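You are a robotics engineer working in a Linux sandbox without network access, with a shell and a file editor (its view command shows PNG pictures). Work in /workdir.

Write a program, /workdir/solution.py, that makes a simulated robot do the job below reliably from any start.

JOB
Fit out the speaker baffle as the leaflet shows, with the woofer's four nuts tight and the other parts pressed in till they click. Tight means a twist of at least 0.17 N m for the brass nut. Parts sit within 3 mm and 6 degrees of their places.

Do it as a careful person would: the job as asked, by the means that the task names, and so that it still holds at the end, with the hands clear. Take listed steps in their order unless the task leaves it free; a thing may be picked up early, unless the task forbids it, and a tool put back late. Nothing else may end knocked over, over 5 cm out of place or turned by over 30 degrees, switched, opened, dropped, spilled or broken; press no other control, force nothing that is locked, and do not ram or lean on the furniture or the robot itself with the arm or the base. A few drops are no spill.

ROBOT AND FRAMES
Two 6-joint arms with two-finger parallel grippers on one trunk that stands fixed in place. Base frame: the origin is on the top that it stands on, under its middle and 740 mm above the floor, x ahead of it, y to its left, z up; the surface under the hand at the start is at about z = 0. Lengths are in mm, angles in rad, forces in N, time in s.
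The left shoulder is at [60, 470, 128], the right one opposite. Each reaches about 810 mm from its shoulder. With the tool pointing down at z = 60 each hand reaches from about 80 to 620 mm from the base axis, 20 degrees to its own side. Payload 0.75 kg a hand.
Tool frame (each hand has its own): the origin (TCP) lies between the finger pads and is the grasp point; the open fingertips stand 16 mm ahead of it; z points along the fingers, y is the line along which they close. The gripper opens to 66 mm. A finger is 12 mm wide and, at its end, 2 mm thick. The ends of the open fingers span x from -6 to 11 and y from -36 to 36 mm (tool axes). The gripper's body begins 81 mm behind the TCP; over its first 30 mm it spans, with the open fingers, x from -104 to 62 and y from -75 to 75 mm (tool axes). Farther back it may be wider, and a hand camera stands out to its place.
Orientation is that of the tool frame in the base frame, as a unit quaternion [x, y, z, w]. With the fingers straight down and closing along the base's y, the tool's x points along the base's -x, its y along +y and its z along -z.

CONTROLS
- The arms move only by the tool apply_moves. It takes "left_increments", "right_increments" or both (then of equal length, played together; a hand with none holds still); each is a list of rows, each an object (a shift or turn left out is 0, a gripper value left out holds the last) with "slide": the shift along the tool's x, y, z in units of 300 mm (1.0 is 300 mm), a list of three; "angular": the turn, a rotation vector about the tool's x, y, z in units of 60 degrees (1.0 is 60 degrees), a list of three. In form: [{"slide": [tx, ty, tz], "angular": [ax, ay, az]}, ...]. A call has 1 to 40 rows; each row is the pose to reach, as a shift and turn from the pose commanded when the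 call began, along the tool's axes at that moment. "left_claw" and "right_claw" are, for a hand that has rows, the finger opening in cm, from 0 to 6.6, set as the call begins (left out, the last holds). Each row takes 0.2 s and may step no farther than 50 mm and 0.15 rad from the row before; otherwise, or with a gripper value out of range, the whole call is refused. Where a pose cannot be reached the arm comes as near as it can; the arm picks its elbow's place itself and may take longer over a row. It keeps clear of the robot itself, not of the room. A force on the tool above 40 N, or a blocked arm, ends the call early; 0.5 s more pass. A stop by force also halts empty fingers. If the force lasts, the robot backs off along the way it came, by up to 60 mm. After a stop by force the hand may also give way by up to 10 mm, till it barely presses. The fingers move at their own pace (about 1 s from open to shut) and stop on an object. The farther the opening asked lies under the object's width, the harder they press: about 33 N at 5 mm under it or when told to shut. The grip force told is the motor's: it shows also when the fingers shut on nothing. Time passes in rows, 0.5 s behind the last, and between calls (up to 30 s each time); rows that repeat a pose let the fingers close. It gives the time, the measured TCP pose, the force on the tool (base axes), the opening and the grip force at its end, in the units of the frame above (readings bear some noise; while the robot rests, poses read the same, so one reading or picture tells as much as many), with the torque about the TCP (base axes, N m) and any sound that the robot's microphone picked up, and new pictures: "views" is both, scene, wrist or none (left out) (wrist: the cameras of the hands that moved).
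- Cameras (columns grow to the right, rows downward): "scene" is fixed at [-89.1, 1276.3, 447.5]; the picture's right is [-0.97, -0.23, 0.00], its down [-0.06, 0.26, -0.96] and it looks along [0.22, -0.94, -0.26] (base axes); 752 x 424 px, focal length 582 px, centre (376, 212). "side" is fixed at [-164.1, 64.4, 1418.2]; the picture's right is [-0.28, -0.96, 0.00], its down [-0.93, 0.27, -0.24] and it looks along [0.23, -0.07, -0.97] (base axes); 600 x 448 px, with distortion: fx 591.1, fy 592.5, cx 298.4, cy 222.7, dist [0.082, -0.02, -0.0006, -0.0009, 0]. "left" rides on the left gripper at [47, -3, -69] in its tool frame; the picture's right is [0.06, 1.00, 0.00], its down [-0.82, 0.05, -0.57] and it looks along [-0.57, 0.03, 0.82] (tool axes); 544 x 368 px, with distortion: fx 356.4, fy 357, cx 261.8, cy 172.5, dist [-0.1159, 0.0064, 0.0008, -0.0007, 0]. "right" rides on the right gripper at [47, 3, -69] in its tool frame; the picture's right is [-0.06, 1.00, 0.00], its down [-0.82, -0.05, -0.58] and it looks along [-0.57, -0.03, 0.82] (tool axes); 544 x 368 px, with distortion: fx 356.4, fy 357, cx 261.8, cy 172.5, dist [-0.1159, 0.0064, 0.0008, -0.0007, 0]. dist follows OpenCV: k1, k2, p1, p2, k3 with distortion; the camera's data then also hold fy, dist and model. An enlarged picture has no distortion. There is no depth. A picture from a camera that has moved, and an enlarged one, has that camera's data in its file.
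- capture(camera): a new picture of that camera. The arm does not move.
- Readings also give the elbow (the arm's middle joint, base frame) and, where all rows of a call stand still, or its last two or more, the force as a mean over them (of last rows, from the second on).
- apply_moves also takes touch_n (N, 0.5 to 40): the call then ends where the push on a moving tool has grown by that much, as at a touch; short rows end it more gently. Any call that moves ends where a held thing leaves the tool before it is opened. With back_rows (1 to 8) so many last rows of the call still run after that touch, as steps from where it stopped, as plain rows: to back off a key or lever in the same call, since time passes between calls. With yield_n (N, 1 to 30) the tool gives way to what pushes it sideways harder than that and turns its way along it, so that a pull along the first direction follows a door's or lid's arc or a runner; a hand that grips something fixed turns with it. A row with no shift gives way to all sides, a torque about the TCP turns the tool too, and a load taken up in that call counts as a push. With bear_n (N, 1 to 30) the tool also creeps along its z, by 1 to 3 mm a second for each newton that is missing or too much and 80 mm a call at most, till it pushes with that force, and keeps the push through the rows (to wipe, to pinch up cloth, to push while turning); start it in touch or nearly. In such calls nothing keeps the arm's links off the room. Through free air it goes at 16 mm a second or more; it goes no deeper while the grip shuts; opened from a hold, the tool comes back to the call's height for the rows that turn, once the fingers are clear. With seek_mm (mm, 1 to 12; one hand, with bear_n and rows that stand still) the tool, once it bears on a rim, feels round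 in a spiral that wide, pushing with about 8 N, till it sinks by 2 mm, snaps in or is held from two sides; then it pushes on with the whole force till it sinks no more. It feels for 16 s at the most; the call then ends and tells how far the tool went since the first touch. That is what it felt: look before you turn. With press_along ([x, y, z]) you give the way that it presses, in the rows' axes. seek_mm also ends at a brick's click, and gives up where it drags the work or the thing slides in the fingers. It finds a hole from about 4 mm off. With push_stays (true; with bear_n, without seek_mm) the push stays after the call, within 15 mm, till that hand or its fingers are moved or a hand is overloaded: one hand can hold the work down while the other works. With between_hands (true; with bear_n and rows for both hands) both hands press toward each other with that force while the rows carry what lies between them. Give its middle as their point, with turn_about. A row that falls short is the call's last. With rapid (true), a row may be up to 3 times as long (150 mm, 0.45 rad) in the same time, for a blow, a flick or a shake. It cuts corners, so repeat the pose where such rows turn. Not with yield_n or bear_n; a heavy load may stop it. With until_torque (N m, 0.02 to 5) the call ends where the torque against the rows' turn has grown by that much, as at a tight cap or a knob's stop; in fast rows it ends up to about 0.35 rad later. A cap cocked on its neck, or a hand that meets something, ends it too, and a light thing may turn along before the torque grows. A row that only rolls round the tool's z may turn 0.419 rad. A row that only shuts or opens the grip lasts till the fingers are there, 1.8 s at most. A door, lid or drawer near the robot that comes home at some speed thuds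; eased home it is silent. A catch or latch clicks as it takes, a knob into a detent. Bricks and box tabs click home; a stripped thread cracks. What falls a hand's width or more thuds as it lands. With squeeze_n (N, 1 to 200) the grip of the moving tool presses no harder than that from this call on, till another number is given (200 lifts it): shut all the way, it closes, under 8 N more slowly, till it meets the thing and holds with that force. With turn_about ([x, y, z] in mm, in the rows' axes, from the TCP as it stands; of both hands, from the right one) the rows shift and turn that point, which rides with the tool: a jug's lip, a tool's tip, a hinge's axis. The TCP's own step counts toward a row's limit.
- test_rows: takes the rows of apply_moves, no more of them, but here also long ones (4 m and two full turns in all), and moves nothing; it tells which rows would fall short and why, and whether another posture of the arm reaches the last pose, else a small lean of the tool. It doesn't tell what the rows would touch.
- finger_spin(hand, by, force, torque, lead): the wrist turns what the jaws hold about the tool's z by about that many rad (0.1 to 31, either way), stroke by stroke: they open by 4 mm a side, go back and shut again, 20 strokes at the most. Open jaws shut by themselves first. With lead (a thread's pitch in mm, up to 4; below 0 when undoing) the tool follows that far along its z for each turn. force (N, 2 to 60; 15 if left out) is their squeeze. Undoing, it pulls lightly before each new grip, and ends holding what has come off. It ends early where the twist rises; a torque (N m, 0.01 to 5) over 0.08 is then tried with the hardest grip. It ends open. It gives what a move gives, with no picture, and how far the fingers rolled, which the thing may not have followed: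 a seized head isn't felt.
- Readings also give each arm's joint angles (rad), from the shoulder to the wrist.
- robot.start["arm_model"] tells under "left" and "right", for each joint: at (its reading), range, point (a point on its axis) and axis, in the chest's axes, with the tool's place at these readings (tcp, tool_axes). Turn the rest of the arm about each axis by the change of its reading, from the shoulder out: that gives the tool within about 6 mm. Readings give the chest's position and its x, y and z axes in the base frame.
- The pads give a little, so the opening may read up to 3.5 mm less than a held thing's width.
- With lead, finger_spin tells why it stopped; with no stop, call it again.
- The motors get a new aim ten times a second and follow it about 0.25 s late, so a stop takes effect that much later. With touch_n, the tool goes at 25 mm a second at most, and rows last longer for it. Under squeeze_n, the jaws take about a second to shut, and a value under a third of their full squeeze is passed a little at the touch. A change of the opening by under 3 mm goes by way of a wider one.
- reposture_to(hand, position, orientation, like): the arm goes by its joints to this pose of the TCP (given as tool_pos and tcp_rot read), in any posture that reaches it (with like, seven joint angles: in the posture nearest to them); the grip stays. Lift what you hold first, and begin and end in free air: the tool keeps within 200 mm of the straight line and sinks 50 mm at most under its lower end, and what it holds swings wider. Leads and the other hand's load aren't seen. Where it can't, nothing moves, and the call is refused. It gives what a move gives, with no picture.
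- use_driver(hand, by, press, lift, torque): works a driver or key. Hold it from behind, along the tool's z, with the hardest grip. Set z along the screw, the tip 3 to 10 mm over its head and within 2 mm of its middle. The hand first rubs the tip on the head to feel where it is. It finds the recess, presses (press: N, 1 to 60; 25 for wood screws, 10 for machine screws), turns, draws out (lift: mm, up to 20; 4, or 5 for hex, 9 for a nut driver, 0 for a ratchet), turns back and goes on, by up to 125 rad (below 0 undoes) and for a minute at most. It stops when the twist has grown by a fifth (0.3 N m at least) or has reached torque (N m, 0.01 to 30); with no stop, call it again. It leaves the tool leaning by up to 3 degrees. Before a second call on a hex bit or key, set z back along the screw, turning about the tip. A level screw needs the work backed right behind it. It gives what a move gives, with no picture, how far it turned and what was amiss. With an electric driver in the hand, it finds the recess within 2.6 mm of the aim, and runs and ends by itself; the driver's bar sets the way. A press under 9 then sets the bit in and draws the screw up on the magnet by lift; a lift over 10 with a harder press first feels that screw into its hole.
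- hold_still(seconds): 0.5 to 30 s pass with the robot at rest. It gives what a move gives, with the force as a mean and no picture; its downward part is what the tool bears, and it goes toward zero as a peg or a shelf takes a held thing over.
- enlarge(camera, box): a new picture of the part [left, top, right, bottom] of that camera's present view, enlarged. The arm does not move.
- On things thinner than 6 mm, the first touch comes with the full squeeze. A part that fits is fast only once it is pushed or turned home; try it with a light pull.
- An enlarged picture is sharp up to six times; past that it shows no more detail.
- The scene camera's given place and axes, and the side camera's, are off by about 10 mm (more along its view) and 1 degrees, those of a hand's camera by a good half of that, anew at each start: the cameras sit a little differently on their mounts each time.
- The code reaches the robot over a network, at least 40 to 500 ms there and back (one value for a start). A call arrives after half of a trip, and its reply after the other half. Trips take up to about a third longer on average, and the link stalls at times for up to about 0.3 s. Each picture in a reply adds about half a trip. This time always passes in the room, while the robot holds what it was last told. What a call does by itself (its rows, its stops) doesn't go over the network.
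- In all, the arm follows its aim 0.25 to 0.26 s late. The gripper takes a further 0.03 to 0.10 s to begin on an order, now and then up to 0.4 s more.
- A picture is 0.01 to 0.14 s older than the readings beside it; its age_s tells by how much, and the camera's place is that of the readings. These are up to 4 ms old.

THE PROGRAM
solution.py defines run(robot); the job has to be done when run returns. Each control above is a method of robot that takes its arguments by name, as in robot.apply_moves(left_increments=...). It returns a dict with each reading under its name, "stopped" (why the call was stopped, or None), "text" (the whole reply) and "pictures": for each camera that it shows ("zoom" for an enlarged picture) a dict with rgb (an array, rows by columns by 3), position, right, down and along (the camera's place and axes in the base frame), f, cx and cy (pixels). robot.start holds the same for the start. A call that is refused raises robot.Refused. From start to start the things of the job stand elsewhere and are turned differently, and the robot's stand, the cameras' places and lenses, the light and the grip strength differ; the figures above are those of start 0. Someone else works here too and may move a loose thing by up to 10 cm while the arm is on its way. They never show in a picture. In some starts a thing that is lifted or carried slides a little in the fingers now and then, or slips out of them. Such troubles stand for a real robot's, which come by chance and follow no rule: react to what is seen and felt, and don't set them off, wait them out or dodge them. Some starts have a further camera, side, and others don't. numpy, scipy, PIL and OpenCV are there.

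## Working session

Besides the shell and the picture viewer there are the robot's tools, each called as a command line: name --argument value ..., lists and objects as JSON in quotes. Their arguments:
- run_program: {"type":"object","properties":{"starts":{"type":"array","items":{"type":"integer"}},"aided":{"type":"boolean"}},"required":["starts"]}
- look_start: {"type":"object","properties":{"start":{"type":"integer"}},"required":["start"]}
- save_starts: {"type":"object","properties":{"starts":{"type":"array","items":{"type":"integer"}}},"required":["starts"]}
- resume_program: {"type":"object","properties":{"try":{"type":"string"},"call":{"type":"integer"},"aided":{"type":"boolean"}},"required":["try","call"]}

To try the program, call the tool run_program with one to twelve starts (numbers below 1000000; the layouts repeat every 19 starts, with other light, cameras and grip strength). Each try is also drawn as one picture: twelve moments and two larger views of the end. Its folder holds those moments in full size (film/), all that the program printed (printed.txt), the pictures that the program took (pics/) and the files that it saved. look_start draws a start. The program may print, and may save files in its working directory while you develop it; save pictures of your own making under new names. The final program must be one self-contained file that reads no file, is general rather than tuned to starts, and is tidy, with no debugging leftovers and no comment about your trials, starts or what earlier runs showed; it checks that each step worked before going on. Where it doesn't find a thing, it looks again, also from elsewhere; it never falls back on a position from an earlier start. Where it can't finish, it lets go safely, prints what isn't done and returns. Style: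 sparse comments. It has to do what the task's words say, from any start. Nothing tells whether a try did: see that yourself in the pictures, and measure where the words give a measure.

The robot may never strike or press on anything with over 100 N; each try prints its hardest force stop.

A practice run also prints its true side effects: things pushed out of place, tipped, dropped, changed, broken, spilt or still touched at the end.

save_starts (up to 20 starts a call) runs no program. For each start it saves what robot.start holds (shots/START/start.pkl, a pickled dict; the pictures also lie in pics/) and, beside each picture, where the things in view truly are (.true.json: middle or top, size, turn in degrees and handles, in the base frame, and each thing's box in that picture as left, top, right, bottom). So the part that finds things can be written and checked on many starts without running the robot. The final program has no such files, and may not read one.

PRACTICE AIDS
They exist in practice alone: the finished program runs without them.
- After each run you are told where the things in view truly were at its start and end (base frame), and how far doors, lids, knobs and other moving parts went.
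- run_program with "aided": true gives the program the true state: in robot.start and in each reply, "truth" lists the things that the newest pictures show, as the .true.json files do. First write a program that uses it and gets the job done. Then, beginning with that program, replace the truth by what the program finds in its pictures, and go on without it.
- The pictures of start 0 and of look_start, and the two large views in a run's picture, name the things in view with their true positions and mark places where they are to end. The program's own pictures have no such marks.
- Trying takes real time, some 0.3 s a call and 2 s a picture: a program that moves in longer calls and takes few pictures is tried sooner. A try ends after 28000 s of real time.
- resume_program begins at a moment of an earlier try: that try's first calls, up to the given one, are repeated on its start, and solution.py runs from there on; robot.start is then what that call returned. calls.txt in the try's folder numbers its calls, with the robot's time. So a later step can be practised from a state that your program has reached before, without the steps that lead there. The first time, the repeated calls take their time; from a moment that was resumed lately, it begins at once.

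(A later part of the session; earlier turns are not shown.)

```bash
cd /workdir && cat src/j_scout.py exp/dev_tail.py exp/truth.py exp/e7.py lib.py mont.py
```

```text
def distinct(poses, count, angle=0.3):
    """The first few poses that are turned unlike each other."""
    chosen = []
    for pose in poses:
        if len(chosen) < count and all(norm(pose.minus(other)[3:]) > angle for other in chosen):
            chosen.append(pose)
    return chosen


class Mosaic:
    """Views of the bench laid over each other, without the things that are known."""

    CELL, HALF = 3, 210

    def __init__(self, views, bench):
        self.views, self.centre = views, bench.board.pose.p + UP * 22
        steps = np.arange(-self.HALF, self.HALF + 1) * self.CELL
        self.grid = self.centre + np.stack(np.broadcast_arrays(steps, steps[:, None], 0), -1)
        self.allowed = bench.holds(self.grid.reshape(-1, 3)).reshape(self.grid.shape[:2])
        self.layers, self.weights = [], []
        for view in views:
            colours, seen = view.plan(np.log(view.rgb.astype(np.float32) + 12), self.centre, self.HALF, self.CELL)
            slant = np.linalg.norm((self.grid - view.pose.p)[..., :2], axis=2) / (view.pose.p[2] - 22)
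            seen = cv2.erode(np.float32(seen & (slant < 1.2) & self.allowed), np.ones((3, 3)))
            free = np.dstack([seen] * 3)
            usual = cv2.blur(colours * free, (45, 45)) / (cv2.blur(free, (45, 45)) + 1e-4)
            gx, gy = cv2.Sobel(colours, -1, 1, 0) / 8, cv2.Sobel(colours, -1, 0, 1) / 8
            scale = (gx * gx + gy * gy).sum(2) + 0.015
            self.layers.append(np.dstack([colours - usual, (gy * gy - gx * gx).sum(2) / scale, -2 * (gx * gy).sum(2) / scale]))
            self.weights.append(seen * np.exp(-2 * slant ** 2).astype(np.float32))
        for x, y, r, z0, z1 in bench.fixtures.rods:
            self.hide(np.vstack([vec(x, y, z) + COMPASS * (r + 5) for z in (z0, min(z1, 170))]))
        for box in bench.tubs.blocks:
            self.hide(bench.board.pose @ np.array(list(itertools.product(*zip(box[:3], box[3:])))))
        self.hide(bench.leaflet.pose @ np.array([(x, -4, z) for x in (-214, 214) for z in (0, 200)]))

    def hide(self, points):
        for view, weight in zip(self.views, self.weights):
            hull = cv2.convexHull((cast(points, view.pose.p, self.centre) / self.CELL + self.HALF).round().astype(np.int32))
            cv2.fillConvexPoly(weight, hull, 0)
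            cv2.polylines(weight, [hull], True, 0, 3)

    def leads(self, kind):
        """Places that have that kind's colour and outline; the likeliest first."""
        mean = sum(layer * weight[..., None] for layer, weight in zip(self.layers, self.weights)) / (sum(self.weights) + 0.1)[..., None]
        size, ridges, score = kind.size / self.CELL, cv2.GaussianBlur(mean[..., 3:], (0, 0), 0.6), 0
        for R in attitudes(kind):
            stencil = stencil_of(kind.rough, resting(kind, R, 0, 0, 0), vec(1, 2, 3000), UP * 22, round(size * 1.3) + 2, self.CELL)
            score = np.maximum(score, sum(cv2.filter2D(ridges[..., i], -1, stencil[..., i]) for i in (0, 1)) / -stencil[..., 2].sum())
        score *= np.clip(cv2.GaussianBlur(mean[..., :3] @ np.float32(kind.tint), (0, 0), size * 0.3) + 0.4, 0, 1) * self.allowed
        peaks = np.argwhere((score == cv2.dilate(score, np.ones((round(size + 5) | 1,) * 2))) & (score > 0.02))
        return sorted(((self.grid[y, x], score[y, x] * 0.15) for y, x in peaks), key=lambda lead: -lead[1])


class Scout:
    """Finds the things on the bench with the hands' cameras."""

    FACE = np.array([(x, y, PANEL) for x in range(-150, 151, 20) for y in range(-85, 86, 17) if math.hypot(x + 82, y) > 56])
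    PLAINEST_FIRST = (WOOFER, CROSSOVER, LARGE_COIL, SMALL_COIL, TWEETER, NUT, LARGE_CAPACITOR, RESISTOR, SMALL_CAPACITOR, PORT)

    def __init__(self, hands):
        self.hands, self.arms, self.bench, self.false_leads = hands, hands.arms, hands.bench, []

    def spot_baffle(self, view, near=None):
        """The baffle's pose as this view shows it, or None."""
        centre = (near @ (UP * PANEL)) if near else view.ground(view.centre - (0, 50), BOARD_TOP + PANEL)[0]
        yaws = near.yaw + np.arange(-9, 10, 3) * DEG if near else np.arange(0, 360, 4) * DEG
        poses = slide([view], BAFFLE, [flat(*centre[:2], BOARD_TOP, yaw) for yaw in yaws], centre, 120 if near else 260, 4)
        fits = [view.fit(BAFFLE.alone, pose, (16, 10, 6, 4, 3), trust_of(25, 4)) for pose in poses[:4]]
        fit = max(fits, key=merit)
        red, green, blue = view.colours(fit.pose @ self.FACE).T
        tan = (red - blue > 0.4) & (red > green) & (red - green < 0.55)
        return fit if fit.share > 0.55 and fit.count > 160 and tan.sum() > max(15, len(tan) / 2) else None

    def find_baffle(self):
        shots = [Shot(arm, arm.q, arm.lens) for arm in self.arms]
        strip = np.array(list(itertools.product(range(160, 441, 20), range(-400, 401, 20), [BOARD_TOP + PANEL])))
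        for heights in ((380, 330), (300,), ()):
            fits = [fit for arm, q, picture in shots if (fit := self.spot_baffle(arm.view(picture, q)))]
            if fits:
                pose = max(fits, key=merit).pose
                self.bench.baffle = Thing(BAFFLE, flat(*pose.p[:2], BOARD_TOP, pose.yaw))
                self.bench.lay_board(flat(*pose.p[:2], 0, -math.pi / 2))
                return
            if heights:
                shots = [shot for arm, tools in self.hands.coverage(strip, 1, heights).items() for shot in self.hands.shoot(arm, tools)]
        raise Setback('the baffle was not found')

    def place_of(self, thing, views, reach):
        """The pose of the board or the leaflet, from a guess."""
        poses = [thing.pose.nudged(vec(0, 0, 0, 0, 0, turn * DEG)) for turn in np.arange(-12, 12.1, 1.5)]
        pose = slide(views, thing.kind, poses, thing.pose.p + UP * 6, reach, 4)[0]
        others = [(BAFFLE.shape, self.bench.baffle.pose)]
        for spans in ((10, 6), (5, 4)):
            fits = [view.fit(thing.kind.alone, pose, spans, trust_of((4, 4, 1), (0.1, 0.1, 0.5)), others) for view in views]
            pose = consensus(pose, fits, trust_of((5, 5, 0.001), (0.001, 0.001, 1)))
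        log(thing.kind.name, pose.p, pose.yaw / DEG, sum(fit.share * fit.count for fit in fits) / sum(fit.count for fit in fits))
        return pose if sum((fit.share - 0.45) * fit.count for fit in fits) > 0 else thing.pose

    def match(self, views, kind, point):
        """The part of that kind that best explains the views near a point, and how well."""
        cage = point + COMPASS * (kind.size * 0.7 + 8)
        views = sorted(views, key=lambda view: norm((view.pose.p - point) * (1.6, 1.6, 1)) / (view.sees(view.pixels(cage)).mean() + 0.01) ** 2)
        views = [view for view in views[:3] if view.sees(view.pixels(cage)).mean() > 0.6]
        if not views:
            return None, 0
        poses = [resting(kind, R, *point[:2], self.bench.ground(point)) for R in attitudes(kind)]
        poses = slide(views, kind, poses, poses[0] @ (UP * kind.height / 2), 14 + kind.size / 2, 1.5 if kind.size < 40 else 2.5)
        best, others = (None, 0, -math.inf), self.bench.screens(point, [])
        for pose in distinct(poses, 7):
            fits = [view.fit([(kind.rough, Pose())], pose, (6, 4, 3), trust_of(4, 4), others) for view in views]
            share = sum(fit.share * fit.count for fit in fits) / max(sum(fit.count for fit in fits), 1)
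            if (total := sum(merit(fit) for fit in fits)) > best[2]:
                best = Thing(kind, consensus(pose, fits, trust_of((9, 9, 0.5), (0.3, 0.3, 5)))), share, total
        return best[:2]

    def recognise(self, view, part, reach):
        """The fit of a part near where it is thought to be, whichever way it lies."""
        kind, middle = part.kind, part.middle
        heights = np.array([self.bench.ground(middle + step * (kind.size + 6)) for step in COMPASS])
        turns = list(attitudes(kind, 2.5)) if kind.size < 40 else [spin(UP * (part.pose.yaw + turn * DEG)) for turn in range(-6, 7, 3)]
        families = [([resting(kind, R, *middle[:2], ground) for R in turns], 0.4, 1.0) for ground in set(heights)]
        if np.ptp(heights) and kind.size < 40:
            ledge = unit(np.cross(heights @ COMPASS, UP))
            families.append(([resting(kind, spin(ledge * lean * DEG) @ R, *middle[:2], heights.min())
                              for R in turns if R[2, 2] > 0.9 for lean in range(12, 37, 6)], 3, 0.9))
        others, rated = self.bench.screens(middle, [part]), []
        for poses, play, odds in families:
            for pose in distinct(slide([view], kind, poses, middle, reach, max(0.8, kind.size / 40)), 10, 0.3 if odds == 1 else 0.08):
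                fit = view.fit(kind.alone, pose, (12, 8, 5, 4), trust_of((6, 6, 0.7), (play, play, 8)), others)
                sunk = -BOARD.shape.distance(self.bench.board.pose.inv() @ fit.pose @ kind.shape.points).min()
                rated.append((merit(fit) * odds * (1 if pose.tilt < 1 else 0.85) * (1 if sunk < 3 else 0.5), fit))
        fit = max(rated, key=lambda r: r[0])[1]
        log(' recognise', kind.name, 'moved', Thing(kind, fit.pose).middle - middle, 'foot', fit.pose.p, 'tilt', fit.pose.tilt / DEG, fit.share, fit.count)
        draw(view, [(kind.alone, fit.pose, others)], 'see' + kind.name)
        return fit

    def missing(self):
        wanted = [slot.kind for slot in STEPS]
        for part in self.bench.parts:
            wanted.remove(part.kind)
        return wanted

    def identify(self, views, kinds, doubt=0.0):
        """Adds the parts of these kinds that the views show."""
        bench, mosaic = self.bench, Mosaic(views, self.bench)
        for thing in bench.parts + [bench.baffle]:
            mosaic.hide(thing.pose @ thing.kind.shape.points)
        for kind in [kind for kind in self.PLAINEST_FIRST if kind in kinds]:
            found = []
            for point, score in mosaic.leads(kind)[:kinds.count(kind) + (2 if kind.size > 40 else 6 if kind is PORT else 4)]:
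                part, share = self.match(views, kind, point)
                if part and share > 0.38:
                    x, y, _ = bench.board.pose.inv() @ part.middle
                    on_label = x < -290 and abs(y + 113) < 9
                    misled = sum(other is kind and norm(place - part.middle) < 20 for other, place in self.false_leads)
                    found.append((share + 1.5 * score - 0.2 * (on_label and kind is RESISTOR) - 0.25 * misled, part))
            log(' candidates', kind.name, [(round(m, 2), p.middle.round().tolist(), round(p.pose.tilt / DEG)) for m, p in sorted(found, key=lambda f: -f[0])][:kinds.count(kind) + 2])
            for rating, part in sorted(found, key=lambda f: -f[0]):
                apart = all(other.kind.shape.distance(other.pose.inv() @ part.middle[None])[0] > 3 for other in bench.things)
                if rating > 0.6 + doubt and apart and kind in self.missing():
                    bench.parts.append(part)
                    mosaic.hide(part.pose @ kind.shape.points)

    def sweep(self, points, heights):
        poses = self.hands.coverage(points, 2, heights)
        arms = sorted(self.arms, key=lambda arm: arm not in self.hands.out)
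        return [arm.view(picture, q) for arm in arms for _, q, picture in self.hands.shoot(arm, poses[arm])]

    def find_again(self, part):
        """Forgets a part that is not where it should be, and looks around that place."""
        self.bench.parts.remove(part)
        self.false_leads.append((part.kind, part.middle))
        area = self.bench.area(14)
        near = area[np.linalg.norm((area - part.middle)[:, :2], axis=1) < 125]
        if len(near) and (views := self.sweep(near, (300, 340))):
            self.identify(views, [part.kind], 0.1)

    def find_rest(self, heights):
        """Looks over the whole bench anew."""
        views = self.sweep(self.bench.area(20), heights)
        self.bench.parts = self.bench.fitted
        self.identify(views, self.missing())

    def survey(self):
        """Calibrates the arms on the baffle and finds the things."""
        self.find_baffle()
        baffle, shots, sights = self.bench.baffle, [], []
        for arm, tools in self.hands.coverage(self.bench.area(20), 2, (380, 320)).items():
            own = self.hands.shoot(arm, tools + self.hands.circle(arm, baffle.pose @ vec(-10, 0, PANEL)))
            arm.find_fingers([shot.picture for shot in own] + [arm.lens])
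            for _, q, picture in own:
                view = arm.view(picture, q)
                if view.sees(view.pixels(baffle.pose @ self.FACE)).mean() > 0.35 and (fit := self.spot_baffle(view, baffle.pose)):
                    sights.append(sight_of(arm, q, view, fit))
            shots += own
        log('sights', [s.arm.side[0] for s in sights], 'shots', [s.arm.side[0] for s in shots])
        baffle.pose = calibrate(self.arms, sights, baffle.pose)
        views = [arm.view(picture, q) for arm, q, picture in shots]
        self.bench.lay_board(self.place_of(self.bench.board, views, 140))
        self.bench.leaflet.pose = self.place_of(self.bench.leaflet, views, 80)
        self.identify(views, self.missing())

# ---------------- dev harness ----------------
import pickle, time as _time
np.set_printoptions(precision=1, suppress=True, linewidth=170)
_LOG = open('out.txt', 'w'); _REC = []; _TRUTH = {}
def log(*a): _LOG.write(' '.join(('%.2f' % x) if isinstance(x, float) else str(x) for x in a) + '\n'); _LOG.flush()
def dump(): pickle.dump(_REC, open('log.pkl', 'wb'))
class Spy:
    def __init__(s, robot): s._r = robot; s.start = robot.start; s.Refused = robot.Refused; s.truth = list(robot.start.get('truth') or []); s.rec('start', {}, robot.start)
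    def rec(s, n, k, r):
        q = dict(r)
        if r.get('pictures'):
            q['pictures'] = {c: dict(p, rgb=cv2.imencode('.png', p['rgb'])[1]) for c, p in r['pictures'].items()}
            s.truth = r.get('truth') or []
        _REC.append((n, {a: b for a, b in k.items()}, q))
    def __getattr__(s, n):
        def f(**k):
            r = getattr(s._r, n)(**k); s.rec(n, k, r); return r
        return f
def draw(view, items, name):
    im = view.rgb[:, :, ::-1].astype(np.uint8).copy(); m = view.blind > 0; im[m] = im[m] // 2 + np.uint8([50, 0, 50])
    for k, (pieces, pose, others) in enumerate(items):
        for x, y in view.edges(pieces, pose, others)[1]: cv2.circle(im, (int(x * 8), int(y * 8)), 7, [(0, 0, 255), (0, 255, 0), (255, 0, 255), (255, 255, 0)][k % 4], -1, cv2.LINE_AA, 3)
    cv2.imwrite('o_%03d_%s.jpg' % (len(_REC), name.replace(' ', '_')), im)

_VIEWS = []
def trace(arm, view, q): view.rgb is arm.lens["rgb"] or _VIEWS.append(dict(i=len(_REC) - 1, side=arm.side, q=q, R=view.pose.R, p=view.pose.p, errors=arm.errors.copy(), opening=arm.opening, load=arm.load and arm.load.kind.name))
def now(): return next(r['time'] for n, k, r in _REC[::-1] if 'time' in r)
def dump(): pickle.dump(_REC, open('log.pkl', 'wb')); pickle.dump(_VIEWS, open('views.pkl', 'wb'))
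def txt(r): return ' | '.join(l for l in r['text'].split('\n') if not l.startswith(('left', 'right', 'chest', 'time', 'truth', 'stops so far'))).replace('; the commanded pose is now the measured one', ';=')[:300]

NAMES = {'speaker baffle': BAFFLE, 'speaker board': BOARD, **{s.kind.name: s.kind for s in STEPS}}
def true_thing(t):
    k = NAMES[t['name']]; R = spin(UP * t['yaw'] * DEG) @ spin(EX * (t['tilt'] if t['tilt'] > 60 else 0) * DEG)
    return Thing(k, untwisted(k, Pose(R, np.array(t['centre']) - R[:, 2] * k.height / 2)))
def all_truth():
    T = {}
    for n, k, r in _REC:
        now_ = [t for t in r.get('truth') or [] if t['name'] in NAMES]
        for t in now_:
            same = [k for k, u in T.items() if u['name'] == t['name'] and (t['name'] != 'brass nut' or norm(np.subtract(u['centre'], t['centre'])) < 15)]
            T[same[0] if same else len(T)] = t
    return list(T.values())

def run(robot):
    robot = Spy(robot); arms = [Arm(robot, side) for side in ('left', 'right')]; bench = Bench(arms); hands = Hands(arms, bench); scout = Scout(hands); planner = Planner(bench, arms)
    try:
        scout.survey(); T = all_truth(); _VIEWS.append({'survey': len(_REC), 'errors': {a.side: a.errors for a in arms}, 'baffle': (bench.baffle.pose.R, bench.baffle.pose.p), 'board': (bench.board.pose.R, bench.board.pose.p)})
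        for th in (bench.baffle, bench.board): log(th.kind.name, th.pose.p, th.pose.yaw / DEG, [(t['centre'], t['yaw']) for t in T if NAMES[t['name']] is th.kind], now())
        for a in arms: log(a.side, a.errors[:3], a.errors[3:11] / DEG, a.errors[11:14], a.errors[14:] / DEG)
        bench.parts = [true_thing(t) for t in T if NAMES[t['name']] not in (BAFFLE, BOARD)]
        for th in sorted(bench.parts, key=lambda th: th.middle[1]):
            picks = planner.picks(th); arm = picks[0][1] if picks else min(arms, key=lambda a: norm(a.linkage.shoulder - th.middle))
            like = (th.pose @ picks[0][2]).R if picks else None
            for k in range(2 if th.pose.tilt > 1 or th.kind in (RESISTOR, PORT) or len(bench.grounds(th.middle, th.kind.radius + 2)) > 1 else 1):
                tool = hands.outlook(arm, th, like if k == 0 else spin(UP * (1.3 if arm.q[5] > 0 else -1.3)) @ arm.tool.R)
                if tool is None: log('no view', th.kind.name); continue
                hands.go(arm, tool, claw=OPEN); v = arm.look(th.bounds(16)); _VIEWS[-1]['of'] = (th.kind.name, th.middle)
        arm = hands.out[0]; hands.park(arm); rng = np.random.default_rng(int(abs(robot.start['left_tool_pos'][2] * 10))); out = []
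        for _ in range(24):
            h, roll, lean, z = rng.uniform(-1.2, 1.2), rng.choice([0, 0.7, -0.7, 1.57, -1.57, 2.3, -2.3]), rng.choice([0, 0, 12, -12, 24, -24]), rng.choice([12, 30, 60, 110])
            R = aim(h + roll, lean * DEG); back = arm.linkage.forward(arm.q + arm.lag).inv()
            P = [Pose(R, arm.linkage.shoulder * (1, 1, 0) + (r * math.cos(h), r * math.sin(h), z)) for r in [260] + list(range(220, 50, -10))]
            try:
                r = robot.test_rows(**{arm.side + '_increments': [{'slide': ((back @ p).p / 300).tolist(), 'angular': (rotvec_of((back @ p).R) / (60 * DEG)).tolist()} for p in P]})
                out.append((arm.side, h, roll, lean, z, r['text']))
            except robot.Refused as e: log('refused', e)
        pickle.dump(out, open('self.pkl', 'wb')); log('end', now())
    except Exception:
        import traceback; log(traceback.format_exc())
    dump()
import glob,pickle,sys,os
for _f in sorted(glob.glob('/workdir/src/*.py')): exec(compile(open(_f).read(),_f,'exec'))
from mont import mont
np.set_printoptions(precision=2,suppress=True,linewidth=170)
def load(d):
    L=pickle.load(open(d+'/log.pkl','rb'))
    for n,k,r in L:
        for c,p in (r.get('pictures') or {}).items(): p['rgb']=cv2.imdecode(p['rgb'],1)
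    return L
class Fake:
    def __init__(s,L): s.start=L[0][2]
def over(view, items, scale=1, gamma=1):
    im=(255*(view.rgb[:, :, ::-1]/255)**gamma).astype(np.uint8); m=view.blind>0; im[m]=im[m]//2+np.uint8([50,0,50]); im=cv2.resize(im,None,fx=scale,fy=scale)
    for k,(pieces,pose,others) in enumerate(items):
        for x,y in view.edges(pieces,pose,others)[1]: cv2.circle(im,(int(((x+.5)*scale-.5)*8),int(((y+.5)*scale-.5)*8)),7,[(0,0,255),(0,255,0),(255,0,255),(255,255,0)][k%4],-1,cv2.LINE_AA,3)
    return im
import sys,cv2,numpy as np
def mont(ims,out,cols=3,scale=1.0,labels=None):
    ims=[cv2.imread(i) if isinstance(i,str) else i for i in ims]
    H=max(i.shape[0] for i in ims);W=max(i.shape[1] for i in ims)
    o=[]
    for k,i in enumerate(ims):
        c=np.zeros((H,W,3),np.uint8); c[:i.shape[0],:i.shape[1]]=i
        if scale!=1: c=cv2.resize(c,None,fx=scale,fy=scale,interpolation=cv2.INTER_AREA if scale<1 else cv2.INTER_CUBIC)
        if labels: cv2.putText(c,str(labels[k]),(3,14),0,0.45,(0,255,255),1)
        o.append(c)
    while len(o)%cols: o.append(np.zeros_like(o[0]))
    cv2.imwrite(out,np.vstack([np.hstack(o[i:i+cols]) for i in range(0,len(o),cols)]))
if __name__=='__main__':
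    f=sys.argv[4:]
    mont(f,sys.argv[1],int(sys.argv[2]),float(sys.argv[3]),[x.split('/')[-1][:-4] for x in f])
```

```bash
cd /workdir && cat src_old/h_job_keep.py; cat exp/e6.py
```

```text
class Job:
    def __init__(self, robot):
        self.robot = robot
        self.arms = [Arm(robot, side) for side in ('left', 'right')]
        self.bench = Bench(self.arms)
        self.planner = Planner(self.bench, self.arms)
        self.busy = set(self.arms)

    def park(self, arm):
        arm.travel(Pose(aim(0, 20 * DEG), arm.linkage.shoulder * (1, 1, 0) + (210, 0, 250)), 130, claw=OPEN)
        self.busy.discard(arm)

    def go(self, arm, goal, **args):
        for other in self.busy - {arm}:
            self.park(other)
        self.busy.add(arm)
        level = self.bench.level(arm.tool.p, goal.p, arm.load) if self.bench.parts else 130
        arm.travel(goal, level, rest=2, **args)

    def outlook(self, arm, point, distance, like=None, slant=20 * DEG):
        """The best tool pose from which to see a point."""
        choices = []
        for yaw, lean in itertools.product(np.arange(-180, 180, 20) * DEG, np.arange(-36, 37, 12) * DEG):
            choices.append(aim(yaw, lean))
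        found = []
        for R in choices + ([like] if like is not None else []):
            tool = arm.viewpoint(point, R, distance, 12 * DEG)
            steep = angle_between(tool @ arm.eye.p - point, UP)
            if steep < 50 * DEG and arm.reaches(tool):
                turn = abs(arm.solve(tool)[5]) * 0.2 if like is None else norm(rotvec_of(R @ like.T)) * 0.5
                found.append((abs(steep - slant) + turn, tool))
        for _, tool in sorted(found, key=lambda f: f[0]):
            if self.bench.room(tool @ gripper_points(OPEN)) > 12:
                return tool
        return None

    def recognise(self, view, thing, reach):
        """The part's pose near where it is thought to be, whichever way it lies."""
        kind, middle = thing.kind, thing.middle
        others = self.bench.screens(middle, [thing])
        turns = attitudes(kind) if kind.radius < 50 else [spin(UP * a * DEG) @ thing.pose.R for a in range(-6, 7, 3)]
        turns = hint(thing, turns)
        poses = view.slide(kind.shape, [resting(kind, R, *middle[:2], self.bench.ground(middle)) for R in turns], reach)
        fits = [view.fit(kind.alone, pose, (14, 9, 6, 4), trust_of(8, 12), others) for pose in poses[:6]]
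        fit = max(fits, key=lambda f: (f.share - 0.3) * f.count)
        if fit.pose.tilt < 4 * DEG:
            level = flat(*fit.pose.p, fit.pose.yaw)
            fit = view.fit(kind.alone, level, (4, 4), trust_of(3, (0.3, 0.3, 3)), others)
        log(' recognise', kind.name, 'moved', Thing(kind, fit.pose).middle - middle, 'foot', fit.pose.p, 'tilt', fit.pose.tilt / DEG, fit.share, fit.count)
        draw(view, [(kind.alone, fit.pose, others)], 'see' + kind.name)
        return fit

    def inspect(self, thing, arm, like=None):
        view_from = self.outlook(arm, thing.middle, 125 + 1.5 * max(thing.kind.radius, thing.kind.height / 2), like)
        if view_from is None:
            raise Setback('no view of the %s' % thing.kind.name)
        self.go(arm, view_from, claw=OPEN)
        fit = self.recognise(arm.look(thing.bounds(16)), thing, 18)
        if fit.share < 0.45:
            raise Setback('the %s is not where it was' % thing.kind.name)
        thing.pose = untwisted(thing.kind, fit.pose)

    def pick(self, thing, plan):
        arm, kind = plan.arm, thing.kind
        tool = thing.pose @ plan.grasp
        above = ((thing.pose @ kind.shape.points - tool.p) @ -tool.axis).max() + TIP + 10
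        start = tool.shifted(-tool.axis * above)
        self.go(arm, start, claw=plan.width + 14)
        view = arm.look(thing.bounds(8))
        fit = view.fit(kind.alone, thing.pose, (12, 8, 5), trust_of(1.5, 1.5), self.bench.screens(thing.middle, [thing]))
        log(' before grasp', fit.pose.minus(thing.pose) * (1, 1, 1, 57, 57, 57), fit.share, fit.count)
        draw(view, [(kind.alone, fit.pose, ())], 'pre' + kind.name)
        if fit.count > 20 and fit.share < 0.35:
            raise Setback('the %s has moved' % kind.name)
        tool = tool.shifted(Thing(kind, fit.pose).middle - thing.middle)
        thing.pose = fit.pose
        arm.settle(tool.shifted(-tool.axis * above), 2.5)
        arm.line(tool, 7)
        arm.settle(tool, 1.5)
        arm.grip(0)
        log(' gripped', arm.opening, 'of', plan.width, tool.minus(arm.tool)[:3])
        if abs(arm.opening - plan.width + 1) > 4:
            raise Setback('the fingers missed the %s' % kind.name)
        held = arm.tool.inv() @ thing.pose
        middle = held @ (UP * kind.height / 2)
        closing = held.R @ plan.grasp.R[:, 1] if kind.period else unit(EY - held.axis * held.axis[1])
        R = swing(closing, EY) @ held.R
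        arm.load, arm.held = thing, Pose(R, middle * (1, 0, 1) - R[:, 2] * kind.height / 2)
        arm.line(arm.tool.shifted(UP * 18), 8, rest=0)

    def check_load(self, arm, view):
        kind = arm.load.kind
        fit = view.fit(kind.alone, arm.tool @ arm.held, (14, 8, 5, 4), trust_of(2, (2, 2, 3 if kind.period else 0.01)))
        log(' in hand', (arm.tool.inv() @ fit.pose).minus(arm.held) * (1, 1, 1, 57, 57, 57), (arm.tool.inv() @ fit.pose).p, fit.share, fit.count)
        arm.load.pose, arm.held = fit.pose, arm.tool.inv() @ fit.pose

    def release(self, arm, opening):
        thing = arm.load
        if thing:
            thing.pose = untwisted(thing.kind, arm.tool @ arm.held)
        arm.grip(opening)
        arm.load = None
        arm.line(arm.tool.shifted(-arm.tool.axis * 45), 15, rest=0)

    def set_down(self, plan):
        arm = plan.arm
        self.go(arm, (plan.goal @ arm.held.inv()).shifted(UP * 20))
        self.check_load(arm, arm.look())
        goal = plan.goal @ arm.held.inv()
        arm.line(goal.shifted(-UP * 2), 5, touching=True)
        log(' set down', arm.tool.minus(goal) * (1, 1, 1, 57, 57, 57), arm.force)
        self.release(arm, plan.width + 12)

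    def sight_carrier(self, view, slot, load):
        """Updates the baffle's pose so that it is exact at the slot."""
        bench, carrier = self.bench, self.bench.carrier(slot)
        point = carrier.pose @ slot.place.p
        pieces = BAFFLE.alone + [(part.kind.shape, part.seat) for part in bench.fitted if part.kind is not NUT]
        others = bench.screens(point, [bench.baffle] + [part for part in bench.fitted if part.kind is not NUT])
        rough = view.fit(pieces, bench.baffle.pose, (16, 10, 6, 4), trust_of((4, 4, 1.5), (0.4, 0.4, 1)), others)
        bench.move_baffle(rough.pose)
        others = bench.screens(point, [carrier])
        fit = view.fit(carrier.kind.alone, carrier.pose, (4, 3), trust_of((0.7, 0.7, 0.3), (0.1, 0.1, 0.3)), others)
        exact = fit.pose @ slot.place.p
        level = flat(0, 0, 0, (fit.pose @ (carrier.seat or Pose()).inv()).yaw)
        bench.move_baffle(level.shifted(exact - level @ (carrier.seat or Pose()) @ slot.place.p))
        log(' carrier', exact - point, rough.share, rough.count, fit.share, fit.count)
        draw(view, [(carrier.kind.alone, fit.pose, others)] + ([(load.kind.alone, load.pose, ())] if load else []), 'hover' + slot.kind.name)
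        return rough

    def insert(self, slot, plan):
        arm, kind = plan.arm, slot.kind
        thing, carrier = arm.load, self.bench.carrier(slot)
        planned = (carrier.pose @ plan.goal @ plan.grasp).R

        def goal(height):
            place = (carrier.pose @ plan.goal).shifted(UP * height)
            if kind.period:
                return place @ arm.held.inv()
            R = swing(planned @ arm.held.axis, UP) @ planned
            return Pose(R, place.p - R @ arm.held.p)

        def offset():
            return (arm.tool @ arm.held).p - (carrier.pose @ plan.goal).p

        self.go(arm, goal(slot.travel + 30))
        for attempt in range(5):
            view = arm.look()
            self.check_load(arm, view)
            self.sight_carrier(view, slot, thing)
            arm.line(goal(slot.travel + 4), 8)
            if attempt == 0:
                continue
            arm.settle(goal(slot.travel + 3.5), 0.8)
            log(' hover', offset(), arm.force)
            arm.line(goal(slot.travel - 7), 2.5, touching=True, rest=2)
            log(' lowered', offset(), arm.force)
            if offset()[2] > slot.travel - 2:
                low = goal(slot.travel - 5)
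                arm.follow([arm.joints(low.shifted(vec(math.cos(a), math.sin(a), 0) * min(a * 0.4, 4))) for a in np.arange(1, 20) * 0.9]
                           + [arm.joints(low)], touching=True)
                log(' wiggled', offset(), arm.force)
            if offset()[2] < slot.travel - 2:
                break
        else:
            log(' NOT ENTERED')
        finish(self, arm, slot, offset, goal)
        thing.seat = (carrier.seat or Pose()) @ plan.goal
        self.release(arm, plan.width + 8)
        self.bench.move_baffle(self.bench.baffle.pose)
        verify(self, arm, thing, slot)

    def install(self, slot):
        seen = None
        for _ in range(8):
            loose = [part for part in self.bench.parts if part.kind is slot.kind and not part.seat]
            thing = seen or min(loose, key=lambda part: norm(part.middle - self.bench.carrier(slot).pose @ slot.place.p))
            plan = self.planner.plan(thing, slot) or Plan(0, min(self.arms, key=lambda arm: norm(arm.linkage.shoulder - thing.middle)), Pose(), 0, None, False)
            self.inspect(thing, plan.arm, (thing.pose @ plan.grasp).R if plan.goal else None)
            plan, seen = self.planner.plan(thing, slot), thing
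            if plan is None:
                raise Setback('no grasp for the %s' % slot.kind.name)
            log(slot.kind.name, plan.arm.side, 'final' if plan.final else 'relay', plan.cost, 'lean', (180 - plan.grasp.tilt / DEG), 'to', plan.goal.p, 'tilt', plan.goal.tilt / DEG, 't', now())
            self.pick(thing, plan)
            if plan.final:
                return self.insert(slot, plan)
            self.set_down(plan)

NAMES = {'speaker baffle': BAFFLE, 'speaker board': BOARD, **{s.kind.name: s.kind for s in LEAFLET}}
def true_thing(t):
    k = NAMES[t['name']]; R = spin(UP * t['yaw'] * DEG) @ spin(EX * (t['tilt'] if t['tilt'] > 60 else 0) * DEG)
    th = Thing(k, untwisted(k, Pose(R, np.array(t['centre']) - R[:, 2] * k.height / 2))); return th
def nearest_truth(thing):
    c = [t for t in ROBOT.truth if NAMES.get(t['name']) is thing.kind]
    return min(c, key=lambda t: norm(thing.middle - t['centre'])) if c else None
def hint(thing, turns):
    t = nearest_truth(thing)
    log(' truth', t and (t['centre'], t['tilt'], t['yaw']))
    return [R for R in turns if abs(Pose(R).tilt / DEG - t['tilt']) < 21] or turns if t else turns
def survey(s):
    shots = []
    for arm in s.arms:
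        sg = 1 if arm.side == 'left' else -1; pics = []
        for heading, radius, lean in ((-80, 400, 12), (-48, 400, 12), (-16, 400, 12), (16, 400, 12), (85, 230, 30), (30, 230, 30), (-25, 230, 30), (-80, 230, 30)):
            a = heading * DEG * sg; R = aim(a, lean * DEG); cam = arm.linkage.shoulder * (1, 1, 0) + vec(radius * math.cos(a), radius * math.sin(a), 330)
            s.go(arm, Pose(R, cam - R @ arm.eye.p)); pics.append((arm.q, s.robot.capture(camera=arm.side)['pictures'][arm.side]))
        c = []
        for yaw, lean, d in itertools.product(np.arange(0, 360, 30) * DEG, vec(-25, -5, 15, 35) * DEG, (240, 320)):
            T = arm.viewpoint(s.bench.baffle.pose @ vec(-10, 0, PANEL), aim(yaw, lean), d)
            if arm.reaches(T) and arm.lowest(T) > 110 and s.bench.room(T @ gripper_points(OPEN)) > 30 and abs(arm.solve(T)[5]) < 2.2: c.append((T, arm.solve(T)))
        pick = [min(c, key=lambda v: norm(v[1] - arm.q))]
        while len(pick) < 4: pick.append(max(c, key=lambda v: min(norm((v[1] - p[1]) * (2, 2, 2, 1, 1, .5)) for p in pick)))
        for T, q in sorted(pick, key=lambda v: v[1][5]):
            s.go(arm, T); pics.append((arm.q, s.robot.capture(camera=arm.side)['pictures'][arm.side]))
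        arm.find_fingers([p for _, p in pics])
        for q, p in pics[:2] + pics[8:]:
            v = arm.view(p, q); B = s.bench.baffle.pose
            if not v.sees(v.pixels(B.p), 20): continue
            P = v.slide(BAFFLE.shape, [B.nudged(vec(0, 0, dz, 0, 0, a * DEG)) for a in range(-6, 7, 2) for dz in (-8, 0, 8)], 50, 2.5)
            f = max((v.fit(BAFFLE.alone, p_, (12, 8, 5, 3, 3), trust_of(30, 4)) for p_ in P[:3]), key=lambda f: f.share)
            if f.share > 0.5 and f.count > 200: shots.append(sight_of(arm, q, v, f))
    t0 = s.bench.baffle.pose; s.bench.baffle.pose = calibrate(s.arms, shots, t0); log('baffle', len(shots), s.bench.baffle.pose.minus(t0) * (1, 1, 1, 57, 57, 57), now())
    for a in s.arms: log(a.side, a.errors[:3], a.errors[3:11] / DEG, a.errors[11:14], a.errors[14:] / DEG)
    _VIEWS.append({a.side: a.errors for a in s.arms})
def finish(s, arm, slot, offset, goal):
    def state(tag, r): log('  ', tag, 't', r['time'], offset(), 'F', arm.force, 'Mz', r[arm.side + '_moment'][2], 'w', arm.opening, r[arm.side + '_finger_force'], 'q5', arm.q[5], txt(r))
    if slot.kind is not NUT:
        arm.line(goal(-3), 3, touching=True); log('   pushed', offset(), arm.force)
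        for F in (6, 12, 20, 30):
            r = arm.press(F, 2.4); state('press %d' % F, r)
            if 'click' in r['text']: break
        return
    arm.line(goal(-3), 3, touching=True); log('   pushed', offset(), arm.force)
    nth = sum(p.kind is NUT for p in s.bench.fitted); T = arm.tool
    free = [a for a in np.arange(-2.8, 2.81, .2) if arm.reaches(T @ flat(0, 0, 0, a - arm.q[5])) and s.bench.room(T @ flat(0, 0, 0, a - arm.q[5]) @ BODY) > 5]
    lo, hi = min(free), max(free); log('   range', lo, hi, len(free))
    def peek():
        v = arm.look(); draw(v, [], 'spin'); t = nearest_truth(arm.load); b = nearest_truth(s.bench.baffle); log('    truth', t and (t['centre'], t['yaw'], t['tilt']), b and (b['centre'], b['yaw']))
    peek(); total = 0
    for i in range(9):
        q0 = arm.q[5]
        if hi - q0 > .3:
            r = arm.roll(hi - q0, 0.41, claw=0, wait=4 if i else 0, squeeze_n=(12, 20, 200, 12)[nth], until_torque=0.12); state('turn', r); total += arm.q[5] - q0
            if nth == 0: peek()
            if r['stopped']: break
        r = arm.roll(lo - arm.q[5], 0.41, claw=29, wait=2); state('back', r)
    log('   total', total); peek()
    for tq in (0.2, 0.3, 0.45, 0.7)[:2 + 2 * (nth == 3)]:
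        if hi - arm.q[5] < 1.0: arm.roll(-2, 0.41, claw=29, wait=2)
        r = arm.roll(0.9, 0.04, claw=0, wait=5, squeeze_n=200, until_torque=tq); state('tight %.2f' % tq, r); peek()
        r = arm.roll(-0.15, 0.15, claw=29, wait=3); state('relax', r)
    arm.lag = np.zeros(6)
def verify(s, arm, thing, slot):
    T = arm.viewpoint(thing.middle, arm.tool.R, 125 + 1.5 * thing.kind.radius, 12 * DEG)
    if arm.reaches(T) and s.bench.room(T @ gripper_points(OPEN)) > 5: arm.line(T, claw=OPEN, rest=2)
    v = arm.look(); s.sight_carrier(v, slot, None); t = nearest_truth(thing); b = nearest_truth(s.bench.baffle)
    f = v.fit(thing.kind.alone, thing.pose, (12, 8, 5, 3), trust_of(3, (2, 2, 2)), s.bench.screens(thing.middle, [thing]))
    log(' verify', thing.pose.inv() @ f.pose.p, f.pose.tilt / DEG, f.share, 'truth', t and (t['centre'], t['tilt'], t['yaw']), b and (b['centre'], b['yaw']))
def with_board(th):
    b = next(t for t in th if t.kind is BAFFLE); w = next(t for t in th if t.kind is WOOFER)
    return th if any(t.kind is BOARD for t in th) else th + [Thing(BOARD, flat(330 if b.pose.p[0] > 300 else 280, -220 if b.pose.p[1] < -200 else b.pose.p[1], 0, -90 * DEG))]
def run(robot):
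    global ROBOT
    ROBOT = robot = Spy(robot); s = Job(robot)
    T = {t['name'] + str(t['centre']): t for t in robot.start['truth'] if t['name'] in NAMES}; th = with_board([true_thing(t) for t in T.values()])
    s.bench.baffle, s.bench.board = [next(t for t in th if t.kind is k) for k in (BAFFLE, BOARD)]; s.bench.board.pose.p[2] = 0
    try:
        survey(s); s.bench.parts = [t for t in th if t.kind not in (BAFFLE, BOARD)]
        first = round(s.bench.board.pose.p[1]) in FIRST
        for slot in LEAFLET[:5] if first else LEAFLET[5:]:
            if now() > 520: break
            try: s.install(slot)
            except Exception as e:
                import traceback; log('FAILED', slot.kind.name, repr(e) if isinstance(e, Setback) else traceback.format_exc())
                for a in s.busy: a.grip(OPEN); a.load = None; a.line(a.raised(a.tool, 110))
        for a in list(s.busy): s.park(a)
    except Exception:
        import traceback; log(traceback.format_exc())
    dump()
FIRST = (180, -20, -170)
```

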